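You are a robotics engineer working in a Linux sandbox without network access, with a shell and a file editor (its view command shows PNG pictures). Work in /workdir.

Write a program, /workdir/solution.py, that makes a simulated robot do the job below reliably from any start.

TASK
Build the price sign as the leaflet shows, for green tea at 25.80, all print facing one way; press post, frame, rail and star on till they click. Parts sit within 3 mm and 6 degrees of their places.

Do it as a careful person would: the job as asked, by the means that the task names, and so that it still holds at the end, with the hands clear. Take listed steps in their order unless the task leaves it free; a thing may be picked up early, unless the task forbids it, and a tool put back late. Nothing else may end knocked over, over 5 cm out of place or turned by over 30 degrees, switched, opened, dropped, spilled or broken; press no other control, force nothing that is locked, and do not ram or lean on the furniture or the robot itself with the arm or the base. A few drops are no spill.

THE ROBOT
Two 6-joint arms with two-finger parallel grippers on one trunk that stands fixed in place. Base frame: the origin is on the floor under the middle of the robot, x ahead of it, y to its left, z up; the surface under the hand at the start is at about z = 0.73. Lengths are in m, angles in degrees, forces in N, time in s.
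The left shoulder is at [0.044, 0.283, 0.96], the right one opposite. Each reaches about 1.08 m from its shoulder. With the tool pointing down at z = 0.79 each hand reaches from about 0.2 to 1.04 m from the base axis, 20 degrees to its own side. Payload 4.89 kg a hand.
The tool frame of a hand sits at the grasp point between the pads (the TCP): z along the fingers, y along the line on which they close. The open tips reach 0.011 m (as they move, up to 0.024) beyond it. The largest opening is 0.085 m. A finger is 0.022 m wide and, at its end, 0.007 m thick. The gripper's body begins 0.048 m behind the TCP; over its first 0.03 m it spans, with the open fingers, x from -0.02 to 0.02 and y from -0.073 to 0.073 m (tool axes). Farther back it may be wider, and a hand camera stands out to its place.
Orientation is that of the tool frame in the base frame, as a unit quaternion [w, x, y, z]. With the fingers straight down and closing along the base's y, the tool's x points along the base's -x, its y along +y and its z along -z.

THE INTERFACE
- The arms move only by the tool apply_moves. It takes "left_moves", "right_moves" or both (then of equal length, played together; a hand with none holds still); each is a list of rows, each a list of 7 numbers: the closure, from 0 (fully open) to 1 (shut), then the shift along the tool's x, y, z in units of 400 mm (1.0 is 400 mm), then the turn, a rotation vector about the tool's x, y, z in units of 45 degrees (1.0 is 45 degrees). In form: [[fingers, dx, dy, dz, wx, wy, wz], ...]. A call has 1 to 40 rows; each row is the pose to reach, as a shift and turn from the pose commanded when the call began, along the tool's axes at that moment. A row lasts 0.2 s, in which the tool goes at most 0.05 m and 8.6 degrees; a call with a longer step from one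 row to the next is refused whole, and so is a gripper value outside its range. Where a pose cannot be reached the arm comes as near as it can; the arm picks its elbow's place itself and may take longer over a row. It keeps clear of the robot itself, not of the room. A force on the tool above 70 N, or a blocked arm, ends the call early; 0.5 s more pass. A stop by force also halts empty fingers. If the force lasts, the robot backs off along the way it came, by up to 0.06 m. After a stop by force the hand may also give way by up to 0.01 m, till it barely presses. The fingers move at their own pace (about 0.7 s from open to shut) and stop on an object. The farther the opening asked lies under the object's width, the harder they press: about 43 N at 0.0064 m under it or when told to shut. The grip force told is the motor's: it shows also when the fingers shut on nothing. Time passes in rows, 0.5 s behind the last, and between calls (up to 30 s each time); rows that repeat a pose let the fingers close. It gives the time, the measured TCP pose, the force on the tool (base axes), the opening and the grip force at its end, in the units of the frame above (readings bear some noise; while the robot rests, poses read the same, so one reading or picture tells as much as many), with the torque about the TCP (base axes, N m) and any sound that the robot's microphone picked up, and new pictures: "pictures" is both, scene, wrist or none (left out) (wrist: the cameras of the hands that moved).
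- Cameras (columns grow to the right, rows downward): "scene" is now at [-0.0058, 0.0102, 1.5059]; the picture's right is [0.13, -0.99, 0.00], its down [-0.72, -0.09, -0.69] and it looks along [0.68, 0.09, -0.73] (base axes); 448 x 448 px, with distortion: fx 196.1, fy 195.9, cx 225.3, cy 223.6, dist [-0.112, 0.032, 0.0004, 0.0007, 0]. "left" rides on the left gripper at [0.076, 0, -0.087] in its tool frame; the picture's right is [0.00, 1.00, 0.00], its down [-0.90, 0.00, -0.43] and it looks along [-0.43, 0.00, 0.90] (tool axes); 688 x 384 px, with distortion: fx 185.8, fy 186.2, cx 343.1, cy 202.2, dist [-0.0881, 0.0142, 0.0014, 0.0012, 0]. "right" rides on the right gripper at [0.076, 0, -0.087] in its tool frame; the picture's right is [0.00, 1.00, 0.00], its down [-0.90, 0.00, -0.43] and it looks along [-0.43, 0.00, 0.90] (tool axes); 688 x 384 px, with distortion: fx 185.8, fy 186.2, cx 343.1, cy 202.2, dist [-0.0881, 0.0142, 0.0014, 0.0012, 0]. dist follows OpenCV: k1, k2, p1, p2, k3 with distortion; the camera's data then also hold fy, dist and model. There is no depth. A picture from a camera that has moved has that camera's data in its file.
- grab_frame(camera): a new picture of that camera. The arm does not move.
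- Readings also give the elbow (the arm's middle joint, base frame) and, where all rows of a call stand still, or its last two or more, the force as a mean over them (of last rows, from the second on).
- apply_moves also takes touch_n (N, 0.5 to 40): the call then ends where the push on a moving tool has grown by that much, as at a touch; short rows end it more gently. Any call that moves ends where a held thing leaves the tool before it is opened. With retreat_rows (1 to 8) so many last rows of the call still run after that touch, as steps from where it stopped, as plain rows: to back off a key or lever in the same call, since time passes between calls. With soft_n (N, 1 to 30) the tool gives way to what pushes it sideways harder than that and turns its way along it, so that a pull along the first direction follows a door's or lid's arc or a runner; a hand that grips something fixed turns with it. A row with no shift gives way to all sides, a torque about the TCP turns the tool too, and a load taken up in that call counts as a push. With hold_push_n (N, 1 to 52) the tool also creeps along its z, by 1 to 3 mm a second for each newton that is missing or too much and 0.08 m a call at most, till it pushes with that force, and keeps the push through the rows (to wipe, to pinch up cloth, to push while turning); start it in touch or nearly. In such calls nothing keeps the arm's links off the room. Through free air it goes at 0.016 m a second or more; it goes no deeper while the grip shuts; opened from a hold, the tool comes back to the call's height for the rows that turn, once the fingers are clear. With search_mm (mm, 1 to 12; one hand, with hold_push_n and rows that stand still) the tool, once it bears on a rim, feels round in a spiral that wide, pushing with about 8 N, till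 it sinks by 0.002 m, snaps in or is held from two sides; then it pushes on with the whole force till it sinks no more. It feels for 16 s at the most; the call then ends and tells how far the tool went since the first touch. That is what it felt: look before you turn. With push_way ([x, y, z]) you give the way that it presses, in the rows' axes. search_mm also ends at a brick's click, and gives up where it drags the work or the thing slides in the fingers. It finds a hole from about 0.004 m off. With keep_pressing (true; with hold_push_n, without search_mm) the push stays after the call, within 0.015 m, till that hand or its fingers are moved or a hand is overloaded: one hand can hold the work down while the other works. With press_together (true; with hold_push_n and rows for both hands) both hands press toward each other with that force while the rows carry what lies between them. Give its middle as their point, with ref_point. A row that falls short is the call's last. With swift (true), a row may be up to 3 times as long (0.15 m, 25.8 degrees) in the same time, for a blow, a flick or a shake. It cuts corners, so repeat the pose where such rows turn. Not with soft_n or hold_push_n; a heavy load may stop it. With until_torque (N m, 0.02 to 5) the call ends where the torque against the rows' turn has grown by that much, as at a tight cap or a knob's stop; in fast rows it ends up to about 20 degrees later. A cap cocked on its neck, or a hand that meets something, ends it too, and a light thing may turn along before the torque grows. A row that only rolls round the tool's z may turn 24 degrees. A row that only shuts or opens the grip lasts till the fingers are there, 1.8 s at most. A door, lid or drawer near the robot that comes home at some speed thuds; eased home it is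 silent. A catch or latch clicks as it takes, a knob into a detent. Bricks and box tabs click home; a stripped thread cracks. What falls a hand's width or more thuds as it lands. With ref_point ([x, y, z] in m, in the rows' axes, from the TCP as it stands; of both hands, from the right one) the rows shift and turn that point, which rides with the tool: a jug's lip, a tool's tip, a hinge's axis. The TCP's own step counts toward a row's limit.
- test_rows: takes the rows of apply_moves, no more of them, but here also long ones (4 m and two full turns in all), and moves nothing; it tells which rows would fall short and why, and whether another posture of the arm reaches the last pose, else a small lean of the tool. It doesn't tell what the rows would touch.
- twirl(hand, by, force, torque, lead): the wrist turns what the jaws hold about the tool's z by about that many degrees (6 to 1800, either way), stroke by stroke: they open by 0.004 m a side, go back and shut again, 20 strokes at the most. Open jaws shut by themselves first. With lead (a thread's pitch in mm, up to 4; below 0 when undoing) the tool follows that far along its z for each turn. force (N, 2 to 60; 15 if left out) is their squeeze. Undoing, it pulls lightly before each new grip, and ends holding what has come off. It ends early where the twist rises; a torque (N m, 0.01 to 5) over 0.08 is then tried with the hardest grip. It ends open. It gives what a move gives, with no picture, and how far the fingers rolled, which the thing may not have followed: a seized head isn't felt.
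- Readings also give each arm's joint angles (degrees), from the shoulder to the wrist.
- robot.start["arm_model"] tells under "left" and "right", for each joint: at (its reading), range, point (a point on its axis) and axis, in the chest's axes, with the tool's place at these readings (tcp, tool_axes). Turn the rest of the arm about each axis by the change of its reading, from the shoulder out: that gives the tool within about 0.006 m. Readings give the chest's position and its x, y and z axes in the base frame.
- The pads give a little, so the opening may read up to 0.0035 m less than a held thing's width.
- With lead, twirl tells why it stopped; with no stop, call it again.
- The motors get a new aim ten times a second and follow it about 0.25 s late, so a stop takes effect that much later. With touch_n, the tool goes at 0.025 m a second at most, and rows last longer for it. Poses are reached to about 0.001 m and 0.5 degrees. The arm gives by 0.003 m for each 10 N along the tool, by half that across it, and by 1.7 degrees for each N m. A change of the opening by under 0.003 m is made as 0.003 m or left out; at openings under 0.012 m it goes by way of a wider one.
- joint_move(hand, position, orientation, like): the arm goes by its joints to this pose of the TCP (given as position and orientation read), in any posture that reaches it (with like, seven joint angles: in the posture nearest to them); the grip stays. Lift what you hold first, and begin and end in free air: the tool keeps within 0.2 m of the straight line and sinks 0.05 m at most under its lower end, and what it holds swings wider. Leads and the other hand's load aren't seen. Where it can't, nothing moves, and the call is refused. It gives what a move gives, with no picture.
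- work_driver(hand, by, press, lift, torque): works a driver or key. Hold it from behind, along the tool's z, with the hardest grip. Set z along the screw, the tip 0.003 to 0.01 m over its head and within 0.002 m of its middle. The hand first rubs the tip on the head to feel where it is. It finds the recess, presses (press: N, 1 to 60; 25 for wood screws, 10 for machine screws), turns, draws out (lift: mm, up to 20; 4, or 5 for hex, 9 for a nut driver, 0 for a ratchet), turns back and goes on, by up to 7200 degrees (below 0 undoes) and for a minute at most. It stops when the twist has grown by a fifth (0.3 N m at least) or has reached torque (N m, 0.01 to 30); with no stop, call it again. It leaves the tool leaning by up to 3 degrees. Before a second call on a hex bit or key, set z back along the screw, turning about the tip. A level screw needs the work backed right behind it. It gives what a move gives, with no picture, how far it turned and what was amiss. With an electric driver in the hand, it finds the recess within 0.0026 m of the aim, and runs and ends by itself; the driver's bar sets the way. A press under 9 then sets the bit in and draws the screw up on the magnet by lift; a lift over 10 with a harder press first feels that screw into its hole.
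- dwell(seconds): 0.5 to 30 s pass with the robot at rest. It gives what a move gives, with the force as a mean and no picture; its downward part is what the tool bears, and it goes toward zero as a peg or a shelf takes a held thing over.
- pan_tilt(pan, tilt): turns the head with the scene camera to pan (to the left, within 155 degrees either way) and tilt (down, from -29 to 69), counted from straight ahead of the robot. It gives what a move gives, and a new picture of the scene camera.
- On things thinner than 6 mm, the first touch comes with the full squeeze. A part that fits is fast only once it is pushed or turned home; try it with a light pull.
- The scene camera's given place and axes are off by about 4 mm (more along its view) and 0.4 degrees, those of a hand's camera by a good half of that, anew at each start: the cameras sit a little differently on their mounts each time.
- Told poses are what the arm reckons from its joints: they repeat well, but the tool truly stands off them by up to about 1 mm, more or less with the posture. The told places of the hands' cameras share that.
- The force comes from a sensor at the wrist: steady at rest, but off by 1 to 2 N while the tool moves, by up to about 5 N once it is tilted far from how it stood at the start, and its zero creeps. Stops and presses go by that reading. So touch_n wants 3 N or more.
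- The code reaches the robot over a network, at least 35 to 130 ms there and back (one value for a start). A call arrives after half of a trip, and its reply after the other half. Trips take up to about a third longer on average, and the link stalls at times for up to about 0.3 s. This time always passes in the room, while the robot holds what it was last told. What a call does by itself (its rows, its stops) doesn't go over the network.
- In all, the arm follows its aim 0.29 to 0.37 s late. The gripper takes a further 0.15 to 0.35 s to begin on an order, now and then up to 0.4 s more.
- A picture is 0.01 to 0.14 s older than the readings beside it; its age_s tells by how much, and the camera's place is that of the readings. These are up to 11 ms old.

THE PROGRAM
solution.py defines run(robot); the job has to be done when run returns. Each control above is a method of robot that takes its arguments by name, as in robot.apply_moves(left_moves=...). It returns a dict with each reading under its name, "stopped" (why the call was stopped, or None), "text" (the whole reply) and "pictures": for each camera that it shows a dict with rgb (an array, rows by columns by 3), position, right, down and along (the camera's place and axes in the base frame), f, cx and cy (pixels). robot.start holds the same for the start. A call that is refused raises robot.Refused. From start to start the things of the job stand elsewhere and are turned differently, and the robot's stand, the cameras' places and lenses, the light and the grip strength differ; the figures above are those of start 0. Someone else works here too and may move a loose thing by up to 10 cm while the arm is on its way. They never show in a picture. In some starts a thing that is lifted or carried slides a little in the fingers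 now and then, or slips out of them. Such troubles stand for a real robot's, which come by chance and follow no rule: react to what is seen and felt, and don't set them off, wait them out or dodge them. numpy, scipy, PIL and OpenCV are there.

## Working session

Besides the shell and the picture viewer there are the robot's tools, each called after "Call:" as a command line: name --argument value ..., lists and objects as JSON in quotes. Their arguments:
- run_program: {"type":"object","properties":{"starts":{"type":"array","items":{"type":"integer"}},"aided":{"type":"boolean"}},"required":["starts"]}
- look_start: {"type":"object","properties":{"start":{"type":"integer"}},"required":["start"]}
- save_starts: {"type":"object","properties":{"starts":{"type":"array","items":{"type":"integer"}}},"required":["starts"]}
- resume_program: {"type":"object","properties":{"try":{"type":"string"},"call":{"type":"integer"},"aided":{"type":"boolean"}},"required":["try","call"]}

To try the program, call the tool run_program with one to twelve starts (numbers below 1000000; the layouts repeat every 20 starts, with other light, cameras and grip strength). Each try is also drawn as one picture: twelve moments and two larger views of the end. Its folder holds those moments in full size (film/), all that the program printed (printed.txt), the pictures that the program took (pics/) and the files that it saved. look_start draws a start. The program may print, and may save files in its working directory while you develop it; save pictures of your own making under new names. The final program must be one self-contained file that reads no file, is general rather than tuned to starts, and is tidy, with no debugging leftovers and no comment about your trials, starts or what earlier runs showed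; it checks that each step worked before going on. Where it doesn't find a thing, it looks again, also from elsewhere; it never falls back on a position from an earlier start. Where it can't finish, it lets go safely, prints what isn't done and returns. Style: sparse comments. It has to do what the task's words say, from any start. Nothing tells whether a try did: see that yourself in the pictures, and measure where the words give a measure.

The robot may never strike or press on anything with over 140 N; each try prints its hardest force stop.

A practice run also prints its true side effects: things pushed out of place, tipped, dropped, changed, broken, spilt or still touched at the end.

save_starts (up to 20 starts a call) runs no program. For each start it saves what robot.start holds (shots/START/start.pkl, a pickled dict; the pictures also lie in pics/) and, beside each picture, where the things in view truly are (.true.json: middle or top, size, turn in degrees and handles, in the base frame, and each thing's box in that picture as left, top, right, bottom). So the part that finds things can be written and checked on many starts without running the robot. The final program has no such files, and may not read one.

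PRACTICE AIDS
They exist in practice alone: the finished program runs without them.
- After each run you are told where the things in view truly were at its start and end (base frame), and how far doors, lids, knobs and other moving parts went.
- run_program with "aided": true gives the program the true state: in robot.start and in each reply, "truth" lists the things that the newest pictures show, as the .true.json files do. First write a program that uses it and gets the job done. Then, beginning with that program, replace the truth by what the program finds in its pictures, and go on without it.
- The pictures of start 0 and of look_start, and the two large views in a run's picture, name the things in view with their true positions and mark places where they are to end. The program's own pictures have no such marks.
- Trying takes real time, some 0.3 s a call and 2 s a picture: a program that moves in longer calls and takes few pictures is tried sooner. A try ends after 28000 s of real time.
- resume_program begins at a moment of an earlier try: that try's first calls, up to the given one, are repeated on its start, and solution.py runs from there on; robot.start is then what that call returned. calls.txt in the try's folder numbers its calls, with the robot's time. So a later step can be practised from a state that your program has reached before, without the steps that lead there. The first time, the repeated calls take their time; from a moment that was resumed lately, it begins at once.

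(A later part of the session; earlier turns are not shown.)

```bash
cd /workdir && cat src/a_geom.py src/b_parts.py
```

```text
"""Builds the price sign: post, frame, six tiles, green tea card, rail and star on the foot."""
import itertools

import cv2
import numpy as np
from scipy import ndimage
from scipy.optimize import linear_sum_assignment
from scipy.spatial import ConvexHull
from scipy.spatial.transform import Rotation

MM = 0.001
HANDS = ("left", "right")
OTHER = {"left": "right", "right": "left"}
SIDE = {"left": 1.0, "right": -1.0}
TABLE = 0.73


# ---------------------------------------------------------------- poses

def pose(p=(0, 0, 0), R=None):
    T = np.eye(4)
    T[:3, 3] = p
    if R is not None:
        T[:3, :3] = R
    return T


def shift(x=0.0, y=0.0, z=0.0):
    return pose((x, y, z))


def turn(axis, degrees):
    return pose(R=Rotation.from_euler(axis, degrees, degrees=True).as_matrix())


def twist(v):
    return pose(v[:3], cv2.Rodrigues(np.array(v[3:6], float))[0])


def untwist(T):
    return np.r_[T[:3, 3], Rotation.from_matrix(T[:3, :3]).as_rotvec()]


def inv(T):
    return pose(-T[:3, :3].T @ T[:3, 3], T[:3, :3].T)


def apply(T, points):
    return np.asarray(points) @ T[:3, :3].T + T[:3, 3]


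def heading(T):
    return np.degrees(np.arctan2(T[1, 0], T[0, 0]))


def lean(T):
    return np.degrees(np.arccos(np.clip(T[2, 2], -1, 1)))


def apart(A, B):
    v = untwist(inv(A) @ B)
    return np.linalg.norm(v[:3]), np.degrees(np.linalg.norm(v[3:]))


def close(A, B, distance, angle):
    return bool(np.all(np.array(apart(A, B)) < (distance, angle)))


def unit(v):
    return v / (np.linalg.norm(v, axis=-1, keepdims=True) + 1e-12)


def cheapest(options):
    """These tuples by their first entry, without the endless ones."""
    return sorted((o for o in options if np.isfinite(o[0])), key=lambda o: o[0])


def wrap(degrees):
    return (degrees + 180) % 360 - 180


DOWN = turn("y", 180)


# ---------------------------------------------------------------- shapes

class Boxes:
    """A set of oriented boxes."""

    def __init__(self, centres=(), halves=(), axes=None):
        self.c = np.array(centres, float).reshape(-1, 3)
        self.h = np.array(halves, float).reshape(-1, 3)
        self.R = np.tile(np.eye(3), (len(self.c), 1, 1)) if axes is None else np.array(axes).reshape(-1, 3, 3)

    @staticmethod
    def spans(rows):
        a = np.sort(np.array([r[:6] for r in rows], float).reshape(-1, 3, 2), axis=2) * MM
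        return Boxes(a.mean(2), (a[:, :, 1] - a[:, :, 0]) / 2)

    @staticmethod
    def join(sets):
        sets = [Boxes()] + list(sets)
        return Boxes(*(np.concatenate([getattr(s, k) for s in sets]) for k in "chR"))

    def at(self, T):
        return Boxes(apply(T, self.c), self.h, T[:3, :3] @ self.R)

    def pick(self, keep):
        return Boxes(self.c[keep], self.h[keep], self.R[keep])

    def grown(self, by):
        return Boxes(self.c, self.h + by, self.R)

    def distance(self, points):
        """Signed distance of each point to the nearest box."""
        if not len(self.c):
            return np.full(len(points), 9.0)
        q = np.abs((points[None] - self.c[:, None]) @ self.R) - self.h[:, None]
        return (np.linalg.norm(np.maximum(q, 0), axis=2) + np.minimum(q.max(2), 0)).min(0)

    def hits(self, eye, points):
        """Where each ray from the eye first meets a box, as a share of the way to its point."""
        if not len(self.c):
            return np.full(len(points), np.inf)
        o = (eye - self.c)[:, None] @ self.R
        d = (points - eye)[None] @ self.R
        d = 1 / np.where(np.abs(d) < 1e-12, 1e-12, d)
        a, b = (-self.h[:, None] - o) * d, (self.h[:, None] - o) * d
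        near, far = np.minimum(a, b).max(2), np.maximum(a, b).min(2)
        return np.where((near <= far) & (near > 0), near, np.inf).min(0)

    def near(self, point, radius):
        return self.pick(np.linalg.norm(self.c - point, axis=1) < radius + np.linalg.norm(self.h, axis=1))

    def skin(self, step):
        """Points on the boxes' faces, about a step apart."""
        out = []
        for c, h, R in zip(self.c, self.h, self.R):
            g = np.stack(np.meshgrid(*(np.linspace(-1, 1, int(np.ceil(2 * k / step)) + 1) for k in h)), -1)
            g = g.reshape(-1, 3)
            out.append(c + (g[np.abs(g).max(1) > 0.999] * h) @ R.T)
        return np.concatenate(out)


class Shape:
    """A part as coloured boxes (mm), with points along the edges that a camera can see."""

    def __init__(self, rows, outlines=(), step=4.0):
        self.boxes = Boxes.spans(rows)
        self.colours = np.array([r[6] for r in rows])
        found = []
        for c, h, colour in zip(self.boxes.c, self.boxes.h, self.colours):
            if colour == "unseen":
                continue
            same = self.boxes.pick(self.colours == colour)
            for k in range(3):
                t, u, v = np.roll(np.eye(3), -k, axis=0)
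                for n1, n2 in ((u, v), (u, -v), (-u, v), (-u, -v)):
                    p = self._along(c + h * (n1 + n2 - t), c + h * (n1 + n2 + t), step)
                    free = np.all([same.distance(p + 1e-4 * n) > 0 for n in (n1 - n2, n2 - n1, n1 + n2)], axis=0)
                    found += [(q, t, n1, n2, colour) for q in p[free]]
        for corners, normal, colour, flat in outlines:
            corners, normal = np.array(corners) * MM, np.array(normal, float)
            following = np.roll(corners, -1, axis=0)
            sense = np.sign(np.cross(corners, following).sum(0) @ normal)
            for a, b in zip(corners, following):
                t = unit(b - a)
                side = sense * np.cross(t, normal)
                other = unit(normal + 0.2 * side) if flat else side
                found += [(q, t, normal, other, colour) for q in self._along(a, b, step / 2)]
        self.p, self.t, self.n1, self.n2, self.tint = (np.array(x) for x in zip(*found))

    @staticmethod
    def _along(a, b, step):
        length = np.linalg.norm(b - a) / MM
        n = int(np.clip(round(length / step), 2, 32)) if length > 3.5 else 0
        return a + (b - a) * ((np.arange(n) + 0.5) / max(n, 1))[:, None]


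def mirrored(rows):
    return rows + [(-r[0], -r[1], *r[2:]) for r in rows]


# ---------------------------------------------------------------- the things (mm; x along, -y to the front, z up)

PRICE = ("2", "5", ".", "8", "0", "yuan")
TILE_WIDTH = {".": 14.0, "yuan": 35.0}
TILE_EDGES = np.cumsum([0] + [TILE_WIDTH.get(mark, 38.0) + 5.2 for mark in PRICE])
TILE_EDGES -= TILE_EDGES[-1] / 2
FACING = (-135, -45)
REDS, GREYS = {"red", "orange", "pink"}, {"black", "metal", "white", "paper"}
LOOKS = {"red": REDS, "orange": REDS, "pink": REDS, "yellow": {"yellow", "red"}, "black": GREYS, "metal": GREYS,
         "white": GREYS | {"bright"}, "paper": REDS | GREYS | {"bright", "yellow", "green", "wood"}}
RACKS = {"card": "card rack", "star": "star rack", "frame": "frame rest", **{mark: "tile rack" for mark in PRICE}}
RACK_SLOTS = [(-108, -28, 8, None), (-54, -28, 8, None), (0, -28, 8, "."), (54, -28, 8, None), (108, -28, 8, None),
              (-87, 28, 30, None), (-29, 28, 30, "yuan"), (29, 28, 30, None), (87, 28, 30, None)]


def mm(x=0.0, y=0.0, z=0.0):
    return shift(x * MM, y * MM, z * MM)


def tile_row(mark, x=0.0, y=0.0, z=0.0):
    half = TILE_WIDTH.get(mark, 38.0) / 2
    return x - half, x + half, y - 3, y + 3, z, z + 60, "white" if mark == "yuan" else "yellow"


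def pocket(x, y, z, half_x, half_y, height):
    a, b = half_x - 3, half_y - 3
    return [(x + x0, x + x1, y + y0, y + y1, z, z + height, "unseen") for x0, x1, y0, y1 in (
        (-half_x, half_x, -half_y, -b), (-half_x, half_x, b, half_y), (-half_x, -a, -b, b), (a, half_x, -b, b))]


def star_outline(y):
    angle = np.radians(np.arange(-60, 241, 15))
    size = np.where(np.arange(len(angle)) % 2, 0.8, 1.0)
    return np.c_[39.0 * size * np.cos(angle), np.full(len(angle), y), 40.5 + 25.3 * size * np.sin(angle)]


class Thing:
    """Something on the table: its shape, the colours to search it by, the heights it may stand at, the room it
    takes, and the boxes it can be held by, each with the axes along which it can be pinched."""

    def __init__(self, shape, colours, heights=(0,), headings=(-180, 180), solid=None, holds=None):
        self.shape, self.colours, self.headings = shape, colours, headings
        self.solid = Boxes.spans(solid) if solid else shape.boxes
        self.holds = Boxes.spans(holds) if holds else self.solid
        self.jaws = [row[6] for row in holds] if holds else ["xyz"] * len(self.holds.c)
        self.stances = [mm(z=h) for h in heights]
        self.skin = self.solid.skin(0.008)
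        self.looks = set().union(*(LOOKS.get(colour, {colour}) for colour in shape.colours))
        corners = self.solid.skin(1.0)
        self.facets = np.unique(ConvexHull(corners).equations.round(5), axis=0)
        middle = pose((corners.min(0) + corners.max(0)) / 2)
        flips = [np.eye(4)] + [middle @ turn(axis, 180) @ inv(middle) for axis in "yzx"]
        self.flips = [F for F in flips if self.solid.distance(apply(F, corners)).max() < 0.001]

    def at_rest(self, T):
        """The pose next to T in which the thing rests evenly on the table or in its rack, if there is one."""
        centre = self.skin.mean(0)
        planes = [(S[2, :3], S[2, 3]) for S in self.stances]
        planes += sorted(((-f[:3], -f[3]) for f in self.facets), key=lambda plane: -T[2, :3] @ plane[0])
        for normal, offset in planes:
            up = T[:3, :3] @ normal
            rise = TABLE + normal @ centre + offset - apply(T, centre)[2]
            if up[2] > np.cos(np.radians(5)) and abs(rise) < 0.0045:
                pivot = pose(apply(T, centre))
                return shift(z=rise) @ pivot @ twist([0, 0, 0, *np.cross(up, (0, 0, 1))]) @ inv(pivot) @ T
        return None


def tile_rack(slots):
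    """The rack with tiles in these slots."""
    rows = [(-140, 140, -45, 45, 0, 8, "wood"), (-140, 140, 10, 45, 8, 30, "wood")]
    for x, y, z, mark in RACK_SLOTS:
        rows += pocket(x, y, z, TILE_WIDTH.get(mark, 38.0) / 2 + 5, 8, 14)
    shape = Shape(rows + [tile_row(mark, x, y, z) for x, y, z, mark in slots])
    return Thing(shape, {"yellow": 0.6, "wood": 0.4} if slots else {"wood": 1.0}, headings=FACING)


def make_things():
    arrow = ([(-10, -36, 12.2), (10, -36, 12.2), (0, -53, 12.2)], (0, 0, 1), "white", True)
    frame = mirrored([(113.5, 127.8, 6.4, 21.6, 22, 87, "red"), (121.3, 127.8, 6.4, 21.6, 87, 146, "red"),
                      (113.5, 121.3, 6.4, 11.3, 87, 146, "red"), (113.5, 121.3, 16.7, 21.6, 87, 146, "red"),
                      (114.3, 117.3, -19.7, -12.3, 22, 42.3, "red")])
    frame += [(-127.8, 127.8, -22.7, 22.7, 14, 22, "red"), (-113.5, 113.5, 6.4, 21.6, 80.6, 87, "red"),
              (-117.3, 117.3, -22.7, -19.7, 22, 42.3, "red"), (-117.3, 117.3, -12.3, -9.3, 22, 42.3, "red"),
              (-14.5, 14.5, -14.5, 14.5, -1, 14, "red")]
    frame += [(x - 1.5, x + 1.5, -19.7, -12.3, 22, 42.3, "red") for x in TILE_EDGES[1:-1]]
    star = [(-11.7, 11.7, -6.3, 6.3, 0, 15, "orange"), (-29, 29, -2.9, 2.9, 29, 52, "unseen"),
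            (-17, 17, -2.9, 2.9, 15, 60, "unseen")]
    card = (-120, 120, -2, 2, 0, 56)
    sheet = [(-210, 210, 0, 1, 0, 297, "paper")]
    things = {
        "foot": Thing(Shape([(-89.8, 89.8, -59.8, 59.8, 2, 10.3, "black"), (-15.4, 15.4, -15.4, 15.4, 10.3, 33, "unseen")],
                            [arrow]), {"black": 1.0}, solid=[(-90, 90, -60, 60, 0, 12), (-15.4, 15.4, -15.4, 15.4, 12, 33)]),
        "post": Thing(Shape([(-10, 10, -10, 10, 0, 61, "metal"), (-10, 10, -10, 10, 61, 75, "red")], step=3),
                      {"red": 0.6, "metal": 0.4}, solid=[(-10, 10, -10, 10, 0, 75)]),
        "frame": Thing(Shape(frame), {"red": 1.0}, (0, 10), solid=frame + [(-117.3, 117.3, -22.7, -9.3, 42.3, 46)],
                       holds=mirrored([(113.5, 127.8, 6.4, 21.6, 50, 146, "xy")]) + [
                           (-113.5, 113.5, 6.4, 21.6, 80.6, 87, "yz"), (-14.5, 14.5, -14.5, 14.5, -1, 14, "xy"),
                           (-127.8, 127.8, -22.7, 22.7, 14, 22, "yz"), (-112, 112, -22.7, -9.3, 14, 46, "y")]),
        "card": Thing(Shape([(*card, "green")]), {"green": 1.0}, (8,), FACING),
        "rail": Thing(Shape([(-131.4, 131.4, -11.5, 11.5, 0, 15.7, "red"), (-8, 8, -3, 3, 15.7, 27, "red")]),
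                      {"red": 1.0}, headings=(-180, 0)),
        "star": Thing(Shape(star, [(star_outline(y), (0, np.sign(y), 0), "orange", False) for y in (-3, 3)]),
                      {"orange": 1.0}, (10,), FACING,
                      solid=star[:1] + [(-38, 38, -3, 3, 28, 53), (-20, 20, -3, 3, 18, 65)],
                      holds=[(*star[0][:6], "xy"), (-31, 31, -3, 3, 20, 62, "y"), (-4, 4, -3, 3, 0, 65.5, "z"),
                             (-38.5, 38.5, -3, 3, 36.5, 44.5, "x")]),
        "full rack": tile_rack(RACK_SLOTS),
        "tile rack": tile_rack([]),
        "card rack": Thing(Shape([(-100, 100, -40, 40, 0, 8, "wood"), (-120, 120, -27, -23, 8, 64, "pink")] + mirrored(
            [(58, 82, y, y + 7, 8, 24, "unseen") for y in (-35, -22, 15, 28)])),
            {"pink": 0.7, "wood": 0.3}, headings=FACING),
        "star rack": Thing(Shape([(-100, 100, -35, 35, 0, 10, "wood")] + pocket(-58, 0, 10, 15, 15, 14)
                                 + pocket(35, 0, 10, 16.5, 11, 12)), {"wood": 1.0}, headings=FACING),
        "frame rest": Thing(Shape([(-110, 110, -45, 45, 0, 10, "wood")] + mirrored(
            [(70, 90, -24, 24, 10, 22, "unseen"), (70, 90, -32, -25, 10, 34, "unseen"),
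             (70, 90, 25, 32, 10, 34, "unseen")])), {"wood": 1.0}, headings=FACING),
        "leaflet": Thing(Shape(sheet, step=8), {"paper": 1.0}, headings=FACING,
                         solid=[(-210, 210, 0, 20, 0, 297)]),
    }
    things["leaflet"].stances = [mm(z=4) @ turn("x", -30)]
    things["frame"].stances += [mm(z=8) @ turn("y", a) for a in (-10, 10)]
    things["post"].stances = [mm(z=h) @ turn("y", a) @ mm(z=-37.5) for h, a in (
        (10, 90), (20, 90), (20, 72), (20, 108), (40, 90), (37.5, 0), (37.5, 180))]
    for mark in PRICE + ("3", "6", "9"):
        row = tile_row(mark)
        things[mark] = Thing(Shape([row], step=2.5), {row[6]: 1.0}, ())
    return things


def front(y, face, patch):
    """Points all over a part's front, and which of them lie in its printed patch. Both are spans in x and z."""
    x, z = (a.ravel() for a in np.meshgrid(np.linspace(*face[:2], 40), np.linspace(*face[2:], 40)))
    printed = (x > patch[0]) & (x < patch[1]) & (z > patch[2]) & (z < patch[3])
    return np.c_[x, np.full(len(x), y), z] * MM, printed


THINGS = make_things()
FRONTS = {**{mark: front(-3, (-15, 15, 3, 57), (-11, 11, 14, 55)) for mark in PRICE},
          ".": front(-3, (-4.5, 4.5, 3, 57), (-5, 5, 14, 25)),
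          "card": front(-2, (-115, 115, 4, 52), (-102, 13, 9, 46)),
          "star": front(-3, (-24, 24, 26, 55), (-18, 18, 30, 51))}
```

```bash
cd /workdir && cat src/c_vision.py
```

```text
# ---------------------------------------------------------------- pictures

ENDLESS = 9.0


def ramp(x, low, high):
    return np.clip((x - low) / (high - low), 0, 1)


def likeness(rgb, colour):
    """How much each pixel looks like the named colour, from 0 to 1."""
    r, g, b = (rgb[..., k] + 3.0 for k in range(3))
    if colour == "red":
        return ramp(g / r, 0.68, 0.5) * ramp((g - b) / r, 0.22, 0.14)
    if colour == "orange":
        return ramp(g / r, 0.74, 0.64) * ramp((g - b) / r, 0.12, 0.2)
    if colour == "pink":
        return ramp(g / r, 0.48, 0.58) * ramp(g / r, 0.86, 0.78) * ramp((g - b) / r, 0.17, 0.11)
    if colour == "yellow":
        return ramp(g / r, 0.66, 0.76) * ramp(g / r, 1.3, 1.15) * ramp(b / g, 0.66, 0.56)
    if colour == "wood":
        return ramp(g / r, 0.68, 0.75) * ramp(g / r, 1.0, 0.93) * ramp(b / g, 0.5, 0.6) * ramp(b / g, 0.88, 0.81)
    if colour == "green":
        return ramp(g / r, 1.36, 1.55)
    if colour == "table":
        return ramp(g / r, 1.06, 1.13) * ramp(g / r, 1.65, 1.5) * ramp(g / b, 1.05, 1.13)
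    if colour == "metal":
        return ramp(g / r, 0.84, 0.91) * ramp(g / r, 1.22, 1.11) * ramp(b / g, 0.62, 0.72)
    if colour == "mirror":
        return ramp(g / r, 0.8, 0.9)
    if colour == "pale":
        return ramp(g / r, 0.72, 0.84) * ramp(g / r, 1.2, 1.1) * ramp(b / g, 0.62, 0.73) * ramp(g, 25, 45)
    grey = ramp(g / r, 0.8, 0.88) * ramp(g / r, 1.17, 1.09) * ramp(b / g, 0.78, 0.86)
    if colour == "black":
        return np.maximum(grey * ramp(g, 180, 135), ramp(np.maximum(r, g), 45, 32))
    return grey * ramp(g, *{"white": (35, 60), "paper": (70, 120), "bright": (135, 175)}[colour])


def table_tint(rgb):
    """Gains that give the table top its usual colour and brightness, if enough of it shows."""
    small = cv2.resize(rgb.astype(np.float32), None, fx=0.125, fy=0.125, interpolation=cv2.INTER_AREA)
    top = small[likeness(small, "table") > 0.5]
    if len(top) < 0.06 * small[..., 0].size:
        return None
    return np.array([76.0, 95.0, 75.0]) / np.median(top, axis=0)


class View:
    """A picture with its camera's pose, and the boxes of the hands that hide parts of it."""

    def __init__(self, picture, T, hand=None, tool=None, hidden=None, gains=1.0):
        self.rgb = cv2.GaussianBlur((picture["rgb"] * gains).astype(np.float32), (0, 0), 0.6)
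        self.f = np.array([picture["f"], picture["fy"]])
        self.centre = np.array([picture["cx"], picture["cy"]])
        self.dist = np.array(picture["dist"], float)
        self.T, self.hand, self.tool, self.hidden = T, hand, tool, hidden or Boxes()
        self.size = np.array(self.rgb.shape[1::-1])

    def pixels(self, points):
        """Pixels of points given in the camera's frame."""
        z = np.maximum(points[..., 2], 0.005)
        x, y = points[..., 0] / z, points[..., 1] / z
        k1, k2, p1, p2, k3 = self.dist.tolist()
        rr = np.minimum(x * x + y * y, 100)
        d = 1 + rr * (k1 + rr * (k2 + rr * k3))
        return np.stack([x * d + 2 * p1 * x * y + p2 * (rr + 2 * x * x),
                         y * d + p1 * (rr + 2 * y * y) + 2 * p2 * x * y], -1) * self.f + self.centre

    def project(self, points):
        return self.pixels(apply(inv(self.T), points))

    def within(self, uv, margin=2):
        return np.all((uv > margin) & (uv < self.size - 1 - margin), axis=-1)

    def cover(self, boxes, blind):
        """For each pixel the height of the tallest box that it shows; the hands and the blind boxes count as endless."""
        heights = np.zeros(self.rgb.shape[:2], np.float32)
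        blind = Boxes.join([self.hidden, blind])
        tops = np.r_[boxes.c[:, 2] + (np.abs(boxes.R[:, 2]) * boxes.h).sum(1), np.full(len(blind.c), ENDLESS)]
        boxes = Boxes.join([boxes, blind]).at(inv(self.T))
        for k in np.argsort(tops):
            box = boxes.pick([k])
            points = box.skin(max(0.03, box.h.max() / 3))
            points = points[points[:, 2] > 0.3 * np.linalg.norm(points[:, :2], axis=1)]
            if len(points) > 2 and box.distance(np.zeros((1, 3)))[0] > 0.005:
                cv2.fillConvexPoly(heights, cv2.convexHull(self.pixels(points).round().astype(np.int32)), float(tops[k]))
        return heights


def sample(image, uv):
    flat = np.clip(uv.reshape(-1, 2), -10, 5000).astype(np.float32)
    n = len(flat)
    flat = np.concatenate([flat, np.zeros((-n % 256 or 256, 2), np.float32)]).reshape(-1, 256, 2)
    out = cv2.remap(image, flat, None, cv2.INTER_LINEAR, borderMode=cv2.BORDER_REPLICATE)
    return out.reshape(-1, *image.shape[2:])[:n].reshape(*uv.shape[:-1], *image.shape[2:])


class Edges:
    """A shape's edge points that one view shows, each with the picture's edges found across it."""

    def __init__(self, view, shape, C, others, reach):
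        eye = inv(C)[:3, 3]
        towards = unit(eye - shape.p)
        f1, f2 = (shape.n1 * towards).sum(1), (shape.n2 * towards).sum(1)
        uv = view.pixels(apply(C, shape.p))
        i = np.flatnonzero((np.maximum(f1, f2) > 0.02) & view.within(uv, 4))
        proud = shape.p[i] + 0.0003 * (shape.n1[i] + shape.n2[i])
        blockers = Boxes.join([shape.boxes, Boxes.join([others, view.hidden]).at(inv(C) @ inv(view.T))])
        seen = blockers.hits(eye, proud) > 1
        i, proud = i[seen], proud[seen]
        along = view.pixels(apply(C, shape.p[i] + 0.001 * shape.t[i])) - uv[i]
        scale = np.linalg.norm(along, axis=1)
        along = unit(along)
        n = along[:, ::-1] * [1, -1]
        n *= np.where(((view.pixels(apply(C, proud)) - uv[i]) * n).sum(1) < 0, -1, 1)[:, None]
        self.index, self.p, self.uv, self.n, self.view = i, shape.p[i], uv[i], n, view
        self.crosswise = np.abs(shape.t[i, np.ptp(shape.p, axis=0).argmax()]) < 0.7
        depth = np.linalg.norm(eye - self.p, axis=1)
        beyond = self.p + unit(np.cross(shape.t[i], towards[i])) * (depth * 2 / view.f[0])[:, None] * np.sign(
            (np.cross(shape.t[i], towards[i]) * (shape.n1[i] + shape.n2[i])).sum(1))[:, None]
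        self.outline = (np.minimum(f1, f2)[i] < 0.02) & np.isinf(shape.boxes.hits(eye, beyond))
        self.weight = np.where(self.outline, 1.0, 0.5) * np.clip(scale / 0.35, 0.1, 1)
        self.trust = np.minimum(depth / 0.17, 1) ** 2
        if len(i):
            self._search(shape.tint[i], along, reach)

    def _search(self, tint, along, reach):
        steps = np.arange(-reach - 2.5, reach + 2.6, 0.5)
        line = self.uv[:, None] + steps[None, :, None] * self.n[:, None]
        rgb = sum(sample(self.view.rgb, line + k * along[:, None]) for k in (-1, 0, 1)) / 3
        like = np.zeros(line.shape[:2])
        for colour in set(tint):
            like[tint == colour] = likeness(rgb[tint == colour], {"metal": "mirror", "white": "pale"}.get(colour, colour))
        slope = np.linalg.norm(rgb[:, 5:-3] - rgb[:, 3:-5], axis=2)
        inner, outer = like[:, 1:-9], like[:, 9:-1]
        a, b, c = slope[:, :-2], slope[:, 1:-1], slope[:, 2:]
        self.offset = steps[5:-5] + 0.25 * np.clip((a - c) / np.minimum(a - 2 * b + c, -1e-6), -1, 1)
        unlike = 1 - np.select([tint == "metal", tint == "white"], [0.15, 0.3], 0.7)[:, None] * outer
        fits = np.where(self.outline[:, None], inner * unlike, 0.5 * (inner + outer))
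        self.strength = ((b >= a) & (b > c)) * ramp(b, 3, 16) * fits

    def residuals(self, C):
        return ((self.view.pixels(apply(C, self.p)) - self.uv) * self.n).sum(1)

    def match(self, now, sigma):
        """For each point the likeliest edge's offset and its weight."""
        w = self.strength * np.exp(-0.5 * ((self.offset - now[:, None]) / sigma) ** 2)
        k = w.argmax(1)
        rows = np.arange(len(k))
        return self.offset[rows, k], w[rows, k]

    def quality(self, C, ends):
        """The share of the outline that the picture bears out, if asked with its ends counted apart.
        It is nan if little of the outline shows."""
        base = self.outline * self.weight
        if base.sum() < 4:
            return np.nan
        w = self.match(self.residuals(C), 0.9)[1]
        whole = (base * w).sum() / base.sum()
        base = base * self.crosswise * ends
        return min(whole, 1.3 * ((base * w).sum() + 2 * whole) / (base.sum() + 2))


def adjust(items, spread, others=None, reach=8.0, start=None, ends=True):
    """Fits parameters with this prior spread. Items: (view, shape, parameters -> shape's pose in the camera).
    Gives the parameters and each item's quality."""
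    spread = np.array(spread, float)
    x = np.zeros(len(spread)) if start is None else start
    for sigmas in (np.geomspace(reach / 1.5, 1.5, 6), (1.5, 1.2, 1.0, 0.8, 0.7, 0.7)):
        sets = []
        for view, shape, f in items:
            rest = [s.boxes.at(v.T @ g(x)) for v, s, g in items if v is view and s is not shape]
            sets.append((Edges(view, shape, f(x), Boxes.join(rest + [others or Boxes()]), np.ceil(2 * sigmas[0])), f))
        shown = [(e, f) for e, f in sets if len(e.p)]
        if not shown:
            break
        J = np.concatenate([np.stack([(e.residuals(f(x + d)) - e.residuals(f(x))) / 1e-5
                                      for d in 1e-5 * np.eye(len(x))], 1) for e, f in shown])
        base = np.concatenate([e.trust * e.weight / max(e.weight.sum() / 40, 1) for e, _ in shown])
        for sigma in sigmas:
            now = [e.residuals(f(x)) for e, f in shown]
            goal, w = (np.concatenate(a) for a in zip(*(e.match(r, sigma) for (e, _), r in zip(shown, now))))
            W = base * w / (1.5 * sigma) ** 2
            H = J.T @ (J * W[:, None]) + np.diag(spread ** -2.0)
            x = x + np.linalg.solve(H, J.T @ (W * (goal - np.concatenate(now))) - x / spread ** 2)
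    return x, np.array([e.quality(f(x), ends) for e, f in sets])


def leeway(*spread):
    """A spread in mm and degrees as one in m and radians."""
    return np.r_[np.array(spread[:3]) * MM, np.radians(spread[3:])]


def mean(qualities):
    shown = qualities[~np.isnan(qualities)]
    return shown.mean() if len(shown) else 0.0


def better_half(qualities):
    shown = np.sort(qualities[~np.isnan(qualities)])
    return mean(shown[len(shown) // 2:])


def fit(shape, T, views, spread, others=None, reach=8.0, ends=True):
    """Moves a shape from about T to where the views show it. The spread is in base axes."""
    pivot = pose(apply(T, shape.p.mean(0)))
    rest = inv(pivot) @ T
    x, quality = adjust([(v, shape, lambda x, C=inv(v.T) @ pivot: C @ twist(x) @ rest) for v in views],
                        spread, others, reach, ends=ends)
    return pivot @ twist(x) @ rest, quality


def spaced(points, n):
    """Picks n points that lie far apart."""
    chosen = [int(np.linalg.norm(points - points.mean(0), axis=1).argmin())]
    gap = np.full(len(points), np.inf)
    for _ in range(min(n, len(points)) - 1):
        gap = np.minimum(gap, np.linalg.norm(points - points[chosen[-1]], axis=1))
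        chosen.append(int(gap.argmax()))
    return points[chosen]


def probes(thing, stance):
    """Points that have each of a thing's colours, and points round it that have not: (colour, points, weight)."""
    out = []
    solid = thing.solid.at(stance)
    for colour, weight in thing.colours.items():
        own = thing.shape.boxes.pick(thing.shape.colours == colour) if len(thing.colours) > 1 else thing.solid
        own = own.at(stance)
        inside = Boxes(own.c, np.maximum(own.h - 0.004, 1e-4), own.R).skin(0.005)
        rest = thing.shape.boxes.pick(thing.shape.colours != colour).at(stance)
        if len(thing.colours) > 1 and len(rest.c):
            inside = inside[rest.distance(inside + [0, 0, 0.012]) > 0.004]
        around = own.grown(0.014).skin(0.008)
        column = around[:, None] + np.arange(-0.16, 0.16, 0.008)[:, None] * [0, 0, 1]
        free = (solid if len(thing.colours) == 1 else own).distance(column.reshape(-1, 3))
        around = around[(free.reshape(len(around), -1).min(1) > 0.011) & (around[:, 2] > 0)]
        out += [(colour, spaced(p, 30), w) for p, w in ((inside, weight), (around, -0.7 * weight)) if len(p)]
    return out


class Survey:
    """Colours in the space over a patch of the table, as several views agree on them."""

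    STEP = 0.004

    def __init__(self, views, area, table, scenery):
        self.views, self.table, self.scenery = views, table, scenery
        self.x, self.y = (np.arange(a - 0.16, b + 0.16, self.STEP) for a, b in area)
        self.maps, self.levels = {}, {}

    def masks(self, colour):
        """For each view the colour's likeness, and the height under which known things may hide it."""
        if colour not in self.maps:
            solid, blind = (Boxes.join(thing.solid.at(T) for thing, T in self.scenery if (colour in thing.looks) == alike)
                            for alike in (False, True))
            self.maps[colour] = [np.dstack([likeness(v.rgb, colour), v.cover(solid, blind.grown(0.003))]).astype(np.float32)
                                 for v in self.views]
        return self.maps[colour]

    def votes(self, colour, k):
        """For each cell of a level: how many views show the colour there, and how many see it at all."""
        z = TABLE + k * self.STEP
        points = np.stack(np.meshgrid(self.x, self.y, [z], indexing="ij"), -1)[:, :, 0]
        found = np.array([cv2.remap(m, v.project(points).astype(np.float32), None, cv2.INTER_NEAREST, borderValue=(0, ENDLESS))
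                          for v, m in zip(self.views, self.masks(colour))])
        seen = found[..., 1] < z + 0.002
        return (found[..., 0] * seen).sum(0), seen.sum(0)

    def level(self, colour, k):
        if (colour, k) not in self.levels:
            shown, seen = self.votes(colour, k)
            self.levels[colour, k] = shown / (seen + 0.3)
        return self.levels[colour, k]

    def candidates(self, thing, stances, headings, count):
        """The likeliest poses of a thing, as (score, pose)."""
        pad = int(0.16 / self.STEP)
        nx, ny = len(self.x) - 2 * pad, len(self.y) - 2 * pad
        size = np.linalg.norm(thing.skin - thing.skin.mean(0), axis=1).max()
        found = []
        for stance in stances:
            groups = probes(thing, stance)
            for yaw in np.arange(*headings, 4.0 if size > 0.08 else 10.0):
                score = np.zeros((nx, ny), np.float32)
                for colour, points, weight in groups:
                    cells = np.round(apply(turn("z", yaw), points) / self.STEP).astype(int)
                    cells = cells[np.abs(cells[:, :2]).max(1) <= pad]
                    total = np.zeros_like(score)
                    for i, j, k in cells:
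                        total += self.level(colour, k)[pad + i:pad + i + nx, pad + j:pad + j + ny]
                    score += total * (weight / max(len(cells), 1))
                extent = apply(turn("z", yaw) @ stance, thing.skin)
                on_x, on_y = ((a[pad:-pad] + e.min() > low - 0.03) & (a[pad:-pad] + e.max() < high + 0.03)
                              for a, e, (low, high) in zip((self.x, self.y), extent.T, self.table))
                score[~np.outer(on_x, on_y)] = -1
                for _ in range(2):
                    i, j = np.unravel_index(score.argmax(), score.shape)
                    place = shift(self.x[pad + i], self.y[pad + j], TABLE)
                    found.append((float(score[i, j]), place @ turn("z", yaw) @ stance))
                    score[max(i - 8, 0):i + 9, max(j - 8, 0):j + 9] = -1
        return distinct(found, count)

    def blobs(self, colour, size):
        """The points of the two likeliest lumps of a colour that no known thing accounts for."""
        agreed = np.dstack([2.6 * shown - 1.6 * seen for shown, seen in (self.votes(colour, k) for k in range(64))]) - 1.2
        cells = np.argwhere(agreed > 0)
        points = cells * self.STEP + [self.x[0], self.y[0], TABLE]
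        weight = ndimage.uniform_filter(np.maximum(agreed, 0), 5)[tuple(cells.T)] / (1 + cells[:, 2] / 20)
        for _ in range(2):
            if len(points) > 10:
                near = np.linalg.norm(points - points[weight.argmax()], axis=1) < size
                yield points[near & (weight > 0.15 * weight.max())]
                points, weight = points[~near], weight[~near]

    def silhouettes(self, colour, blob):
        """For each view: what may hide a blob, each pixel's way to its colour, and pixels all over it."""
        for v, m in zip(self.views, self.masks(colour)):
            mask = m[..., 0] > 0.5
            if colour in ("yellow", "orange"):
                mask = ndimage.binary_erosion(ndimage.binary_fill_holes(mask))
            else:
                mask = ndimage.binary_closing(mask, np.ones((7, 7)))
            labels = ndimage.label(mask & (m[..., 1] < ENDLESS))[0]
            uv = v.project(blob)
            met = np.bincount(labels[tuple(uv[v.within(uv)].astype(int).T[::-1])], minlength=1)
            pixels = np.argwhere(np.isin(labels, 1 + np.flatnonzero(met[1:] > 0.03 * len(blob))))[:, ::-1]
            if len(pixels) > 12:
                way = ndimage.distance_transform_edt(~mask, return_distances=False, return_indices=True) - np.indices(mask.shape)
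                yield v, m[..., 1], np.dstack(way[::-1]), spaced(pixels, 40)

    def tumbled(self, thing, colour, count):
        """Poses in any attitude whose silhouettes match a colour in the pictures, as (score, pose)."""
        points = spaced(thing.solid.skin(0.004), 160)
        centre, found = points.mean(0), []
        points = points - centre
        spacing = np.sort(np.linalg.norm(points - points[:, None], axis=2), axis=1)[:, 1].mean()
        for blob in self.blobs(colour, 1.5 * np.linalg.norm(points, axis=1).max()):
            shots = list(self.silhouettes(colour, blob))
            R = Rotation.random(160, random_state=0).as_matrix()
            t = np.tile(blob.mean(0), (len(R), 1))
            for k in range(36 * (len(shots) > 1)):
                P = points @ R.transpose(0, 2, 1) + t[:, None]
                pull, weight, error = (sum(a) for a in zip(*(silhouette_pull(P, spacing, *shot) for shot in shots)))
                if k == 35:
                    found += [(1 - e / len(shots) / 0.004, pose(p - r @ centre, r)) for e, p, r in zip(error, t, R)]
                keep = np.argsort(error)[:160 if k < 14 else 50]
                R, t = rigid_fit(points, (P + pull / (weight[..., None] + 0.02))[keep], weight[keep] + 0.02)
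                t[:, 2] = np.maximum(t[:, 2], TABLE - (R[:, 2] @ points.T).min(1))
        return distinct(found, count)


def silhouette_pull(P, spacing, view, cover, way, pixels):
    """For each set of model points in P: the shifts that would bring them into one view's silhouette and spread
    them over it, the weights of these shifts, and the misfit."""
    uv = view.project(P).astype(np.float32)
    column, row = np.moveaxis(np.clip(uv.round(), 0, view.size - 1).astype(int), -1, 0)
    scale = np.linalg.norm(P - view.T[:3, 3], axis=2) / view.f[0]
    miss = way[row, column] * (view.within(uv) & (cover[row, column] < P[..., 2] + 0.002))[..., None] * scale[..., None]
    size = np.linalg.norm(miss, axis=2)
    pull, weight = miss * (1 / (1 + size / 0.02))[..., None], (size > 0) / (1 + size / 0.02)
    pixels, sets = pixels.astype(np.float32), np.arange(len(P))[:, None]
    nearest = ((uv * uv).sum(2)[:, None] - 2 * pixels @ uv.transpose(0, 2, 1)).argmin(2)
    gap = (pixels - uv[sets, nearest]) * scale[sets, nearest, None]
    bare = np.maximum(np.linalg.norm(gap, axis=2) - 0.5 * spacing, 0)
    share = 3 * (bare > 0) / (1 + bare / 0.02)
    np.add.at(pull, (sets, nearest), unit(gap) * (bare * share)[..., None])
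    np.add.at(weight, (sets, nearest), share)
    return pull @ view.T[:3, :2].T, weight, np.minimum(size, 0.02).mean(1) + np.minimum(bare, 0.02).mean(1)


def rigid_fit(points, goals, weight):
    """For each set of goals the turn and shift that take the points nearest to them."""
    weight = (weight / weight.sum(1, keepdims=True))[..., None]
    a, b = (weight * points).sum(1), (weight * goals).sum(1)
    u, _, vt = np.linalg.svd((goals - b[:, None]).transpose(0, 2, 1) @ (weight * (points - a[:, None])))
    u[:, :, 2] *= np.linalg.det(u @ vt)[:, None]
    return u @ vt, b - (u @ vt @ a[..., None])[..., 0]


def distinct(found, count):
    """The best of these (score, pose) pairs whose poses differ."""
    best = []
    for score, T in sorted(found, key=lambda f: -f[0]):
        if len(best) < count and all(d > 0.02 or a > 17 for d, a in (apart(T, B) for _, B in best)):
            best.append((score, T))
    return best
```

```bash
cd /workdir && cat src/e_rig.py
```

```text
# ---------------------------------------------------------------- moving and looking

class Trouble(Exception):
    """A step did not work; it may be tried again."""


class Dropped(Trouble):
    """What a hand held has left it."""


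class SignMoved(Trouble):
    """The sign does not stand where it stood."""


COMPASS = [turn("z", a)[:3, 0] for a in range(0, 360, 45)]


def aimed(target, distance, yaw, pitch):
    """The tool pose whose camera looks at a point: toward this heading, raised by pitch from straight down."""
    T = turn("z", yaw) @ turn("y", 25.5 - pitch) @ DOWN
    return pose(np.array(target) - apply(T @ MOUNT, (0, 0, distance)), T[:3, :3])


def raised(T, by):
    return shift(z=by) @ T


def between(A, B, step, angle):
    """Poses on the straight way from A to B, ending with B."""
    v = untwist(inv(A) @ B)
    n = int(max(np.linalg.norm(v[:3]) / step, np.degrees(np.linalg.norm(v[3:])) / angle)) + 1
    return [A @ twist(v * (k + 1) / n) for k in range(n)]


class Rig:
    """The two arms with their cameras, and what is known of the things round them."""

    def __init__(self, robot):
        self.robot = robot
        start = robot.start
        chest = np.array(start["chest position"])
        self.arms = {h: Arm(start["arm_model"][h], chest, SIDE[h]) for h in HANDS}
        self.tool, self.width, self.force, self.heard = {}, {}, {}, []
        self.read(start)
        self.closure = {h: float(np.clip(1 - self.width[h] / OPEN, 0, 1)) for h in HANDS}
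        self.mount = {h: MOUNT for h in HANDS}
        self.bias = {h: [] for h in HANDS}
        self.tints = {}
        self.held = {h: None for h in HANDS}
        self.poses, self.home, self.slots, self.built = {}, {}, {}, []
        self.stray, self.unread, self.mistaken, self.missed, self.doubts = set(), set(), [], [], []
        self.room = Boxes([(0.6, 0, TABLE - 0.05)], [(0.5, 0.7, 0.05)])

    def read(self, reply):
        for h in HANDS:
            if h + "_position" in reply:
                w, x, y, z = reply[h + "_orientation"]
                self.tool[h] = pose(reply[h + "_position"], Rotation.from_quat([x, y, z, w]).as_matrix())
                self.width[h] = reply[h + "_width"]
                self.force[h] = np.array(reply[h + "_contact_force"])
        self.heard.append(str(reply.get("heard") or ""))
        self.reply = reply

    # ---- what is where

    def hand_at(self, hand):
        return hand_boxes(self.width[hand]).at(self.tool[hand])

    def holder(self, name):
        return next((hand for hand, load in self.held.items() if load and load[0] == name), None)

    def carried(self, hand):
        name, grip = self.held[hand]
        return self.tool[hand] @ inv(grip)

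    def standing(self, skip=(), exact=False):
        """The boxes of all things that no hand holds."""
        skip = set(skip) | {held[0] for held in self.held.values() if held}
        return Boxes.join((THINGS[n].shape.boxes if exact else THINGS[n].solid).at(T)
                          for n, T in self.poses.items() if n not in skip)

    def posture(self, hand):
        return self.arms[hand].solve(self.tool[hand], bend=0.0)

    def strain(self, hand, T):
        """How awkward a tool pose is for an arm; inf if it is out of reach."""
        q = self.arms[hand].solve(T)
        if q is None:
            return np.inf
        return -SIDE[hand] * T[1, 3] * 2 + 0.15 * abs(q[5]) + 0.4 * abs(q[4] - np.pi / 2) + max(0.7 - q[2], 0)

    def gauge(self, hand, width=None, skip=(), beside=None, loaded=True):
        """A function that gives the clearance (m) of the hand, its load and its arm at a tool pose.
        The other hand counts only if its pose is given as beside."""
        load = loaded and self.held[hand]
        skip = tuple(skip) + ((load[0],) if load else ())
        points = hand_boxes(self.width[hand] if width is None else width).skin(0.009)
        if load:
            points = np.concatenate([points, apply(inv(load[1]), THINGS[load[0]].skin)])
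        solids, balls = [self.room, self.standing(skip)], None
        if beside is not None:
            other = OTHER[hand]
            solids.append(hand_boxes(self.width[other]).at(beside))
            if self.held[other] and self.held[other][0] not in skip:
                solids.append(THINGS[self.held[other][0]].solid.at(beside @ inv(self.held[other][1])))
            q = self.arms[other].solve(beside, bend=0.0)
            balls = None if q is None else self.arms[other].links(q)
        solids = Boxes.join(solids)

        def clearance(T, bend=14.0):
            q = self.arms[hand].solve(T, bend)
            if q is None:
                return -1.0
            centres, radii = self.arms[hand].links(q)
            p = apply(T, points)
            gap = min(solids.near(T[:3, 3], 0.27).distance(p).min(), (solids.distance(centres) - radii).min())
            if balls:
                mine, size = np.concatenate([centres, p[::7]]), np.r_[radii, np.zeros(len(p[::7]))]
                gap = min(gap, (np.linalg.norm(mine[:, None] - balls[0], axis=2) - size[:, None] - balls[1]).min() - 0.01)
            return gap

        return clearance

    # ---- moving

    def follow(self, hand, path, **options):
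        """Runs the tool through these poses. Returns why it stopped, if it did."""
        while path:
            rows, base = [], inv(self.tool[hand])
            for T in path[:40]:
                v = untwist(base @ T)
                if np.linalg.norm(v[3:]) > 2.6:
                    break
                rows.append([self.closure[hand]] + (v / np.repeat([0.4, np.pi / 4], 3)).tolist())
            path = path[len(rows):]
            self.read(self.robot.apply_moves(**{hand + "_moves": rows}, **options))
            stopped = self.reply["stopped"]
            if stopped and self.held[hand] and not options:
                self.read(self.robot.dwell(seconds=1.0))
            self.check_hold()
            if stopped:
                return stopped
        return None

    def check_hold(self):
        for hand, load in self.held.items():
            if load and self.width[hand] < EMPTY:
                self.poses[load[0]] = self.carried(hand)
                self.held[hand] = None
                raise Dropped(f"the {load[0]} has left the {hand} hand")

    def line(self, hand, T, step=0.03, **options):
        return self.follow(hand, between(self.tool[hand], T, step, 6.0), **options)

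    def settle(self, hand, T):
        """Takes out what is left between the tool and T."""
        for _ in range(3):
            distance, angle = apart(self.tool[hand], T)
            if distance < 0.0003 and angle < 0.15:
                break
            self.line(hand, T)

    def fingers(self, hand, width):
        closure = float(np.clip(1 - width / OPEN, 0, 1))
        if closure != self.closure[hand]:
            self.closure[hand] = closure
            self.follow(hand, [self.tool[hand]])

    def route(self, hand, goal, margin=0.02):
        """A clear way to the goal: straight if it can be, else up, across and down, else any way round."""
        arm, start = self.arms[hand], self.tool[hand]
        q0, q1 = self.posture(hand), arm.solve(goal)
        if q1 is None:
            return None
        clearance = self.gauge(hand, beside=self.tool[OTHER[hand]])
        step = 0.03 if self.held[hand] else 0.042
        first, last = (min(clearance(T, 2.0) - 0.002, 0.008) for T in (start, goal))
        if last < 0:
            return None

        def lifted(T, z, inward):
            T = raised(T, max(z - T[2, 3], 0))
            for _ in range(30):
                if arm.solve(T) is not None and inward <= 0:
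                    break
                T[:2, 3] += 0.01 * unit(np.array([0.45, 0.3 * arm.side]) - T[:2, 3])
                inward -= 0.01
            return T

        def across(A, B):
            if q0 is None:
                return between(A, B, step, 7.0)
            qa, qb = arm.solve(A, 2.0), arm.solve(B, 2.0)
            if qa is None or qb is None:
                return [B]
            swept = np.abs(qb - qa)[[0, 3, 4, 5]]
            n = int(max(np.linalg.norm(B[:3, 3] - A[:3, 3]) / step, np.degrees(np.linalg.norm(swept)) / 6.5)) + 1
            while True:
                path = [A] + [pose(A[:3, 3] + (B - A)[:3, 3] * s, arm.attitude(qa + (qb - qa) * s))
                              for s in np.arange(1, n + 1) / n]
                if max(apart(a, b)[1] for a, b in zip(path, path[1:])) < 7.8:
                    return path[1:]
                n += 2

        def passes(path, need):
            dense = [T for a, b in zip(path, path[1:]) for T in between(a, b, 0.022, 10)]
            return all(clearance(T, 2.0) > need(T) for T in dense[::3] + dense[1::3] + dense[2::3])

        def need(T, growth=0.15):
            away = [np.linalg.norm(T[:3, 3] - E[:3, 3]) + np.radians(apart(T, E)[1]) * 0.1 for E in (start, goal)]
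            return min(margin, first + growth * away[0], last + growth * away[1])

        def leg(A, B):
            return [] if close(A, B, 0.002, 0.5) else between(A, B, step, 7.0)

        def free(q):
            T = arm.place(q)
            return T[0, 3] > 0.2 and T[2, 3] < 1.3 and clearance(T, 8.0) > need(T, 0.07)

        path = across(start, goal)
        if passes([start] + path, need):
            return path
        for inward in (0.0, 0.1):
            for z in np.arange(min(start[2, 3], goal[2, 3]) + 0.03, 1.25, 0.03):
                A, B = lifted(start, z, inward), lifted(goal, z, inward)
                up, path, down = leg(start, A), across(A, B), leg(B, goal)
                if passes([A] + path, need) and passes([start] + up, lambda _: first) and passes([B] + down, lambda _: last):
                    return up + path + down
        postures = None if q0 is None else detour(q0, q1, free)
        return postures and [arm.place(q) for q in postures[1:]]

    def travel(self, hand, goal):
        if close(self.tool[hand], goal, 0.001, 0.5):
            return
        path = self.route(hand, goal)
        other = OTHER[hand]
        if path is None and not self.held[other]:
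            self.park(other)
            path = self.route(hand, goal)
        if path is None:
            raise Trouble(f"no clear way for the {hand} hand")
        stopped = self.follow(hand, path)
        if stopped or apart(self.tool[hand], goal)[0] > 0.01:
            raise Trouble(f"the {hand} hand did not get there: {stopped}")

    def park(self, hand):
        goal = shift(0.4, 0.4 * SIDE[hand], 1.08) @ DOWN
        if apart(self.tool[hand], goal)[0] > 0.02:
            self.follow(hand, self.route(hand, goal) or [])

    # ---- looking

    def look(self, camera):
        picture = self.robot.grab_frame(camera=camera)["pictures"][camera]
        return self.view(camera, picture)

    def view(self, camera, picture):
        u, _, vt = np.linalg.svd(np.array([picture["right"], picture["down"], picture["along"]]).T)
        T, tool = pose(picture["position"], u @ vt), None
        if camera in HANDS:
            tool = T @ inv(MOUNT)
            self.bias[camera].append(self.tool[camera][:3, 3] - tool[:3, 3])
            tool[:3, 3] += np.median(self.bias[camera], axis=0)
            T = tool @ self.mount[camera]
        tints = self.tints.setdefault(camera, [])
        tint = table_tint(picture["rgb"])
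        if tint is not None:
            tints.append(tint)
        hidden = Boxes.join(self.hand_at(h) for h in HANDS)
        return View(picture, T, camera, tool, hidden, np.median(tints, axis=0) if tints else 1.0)

    def vantage(self, hand, target, distance, yaws, pitch, beside=None):
        """The clear tool pose that looks at the target from the first of these headings that has one."""
        clearance = self.gauge(hand, OPEN, beside=beside)
        for extra in (0.0, 0.03, 0.06, 0.1):
            for yaw in yaws:
                T = aimed(target, distance + extra, yaw, pitch)
                if clearance(T) > 0.015:
                    return T
        return None
```

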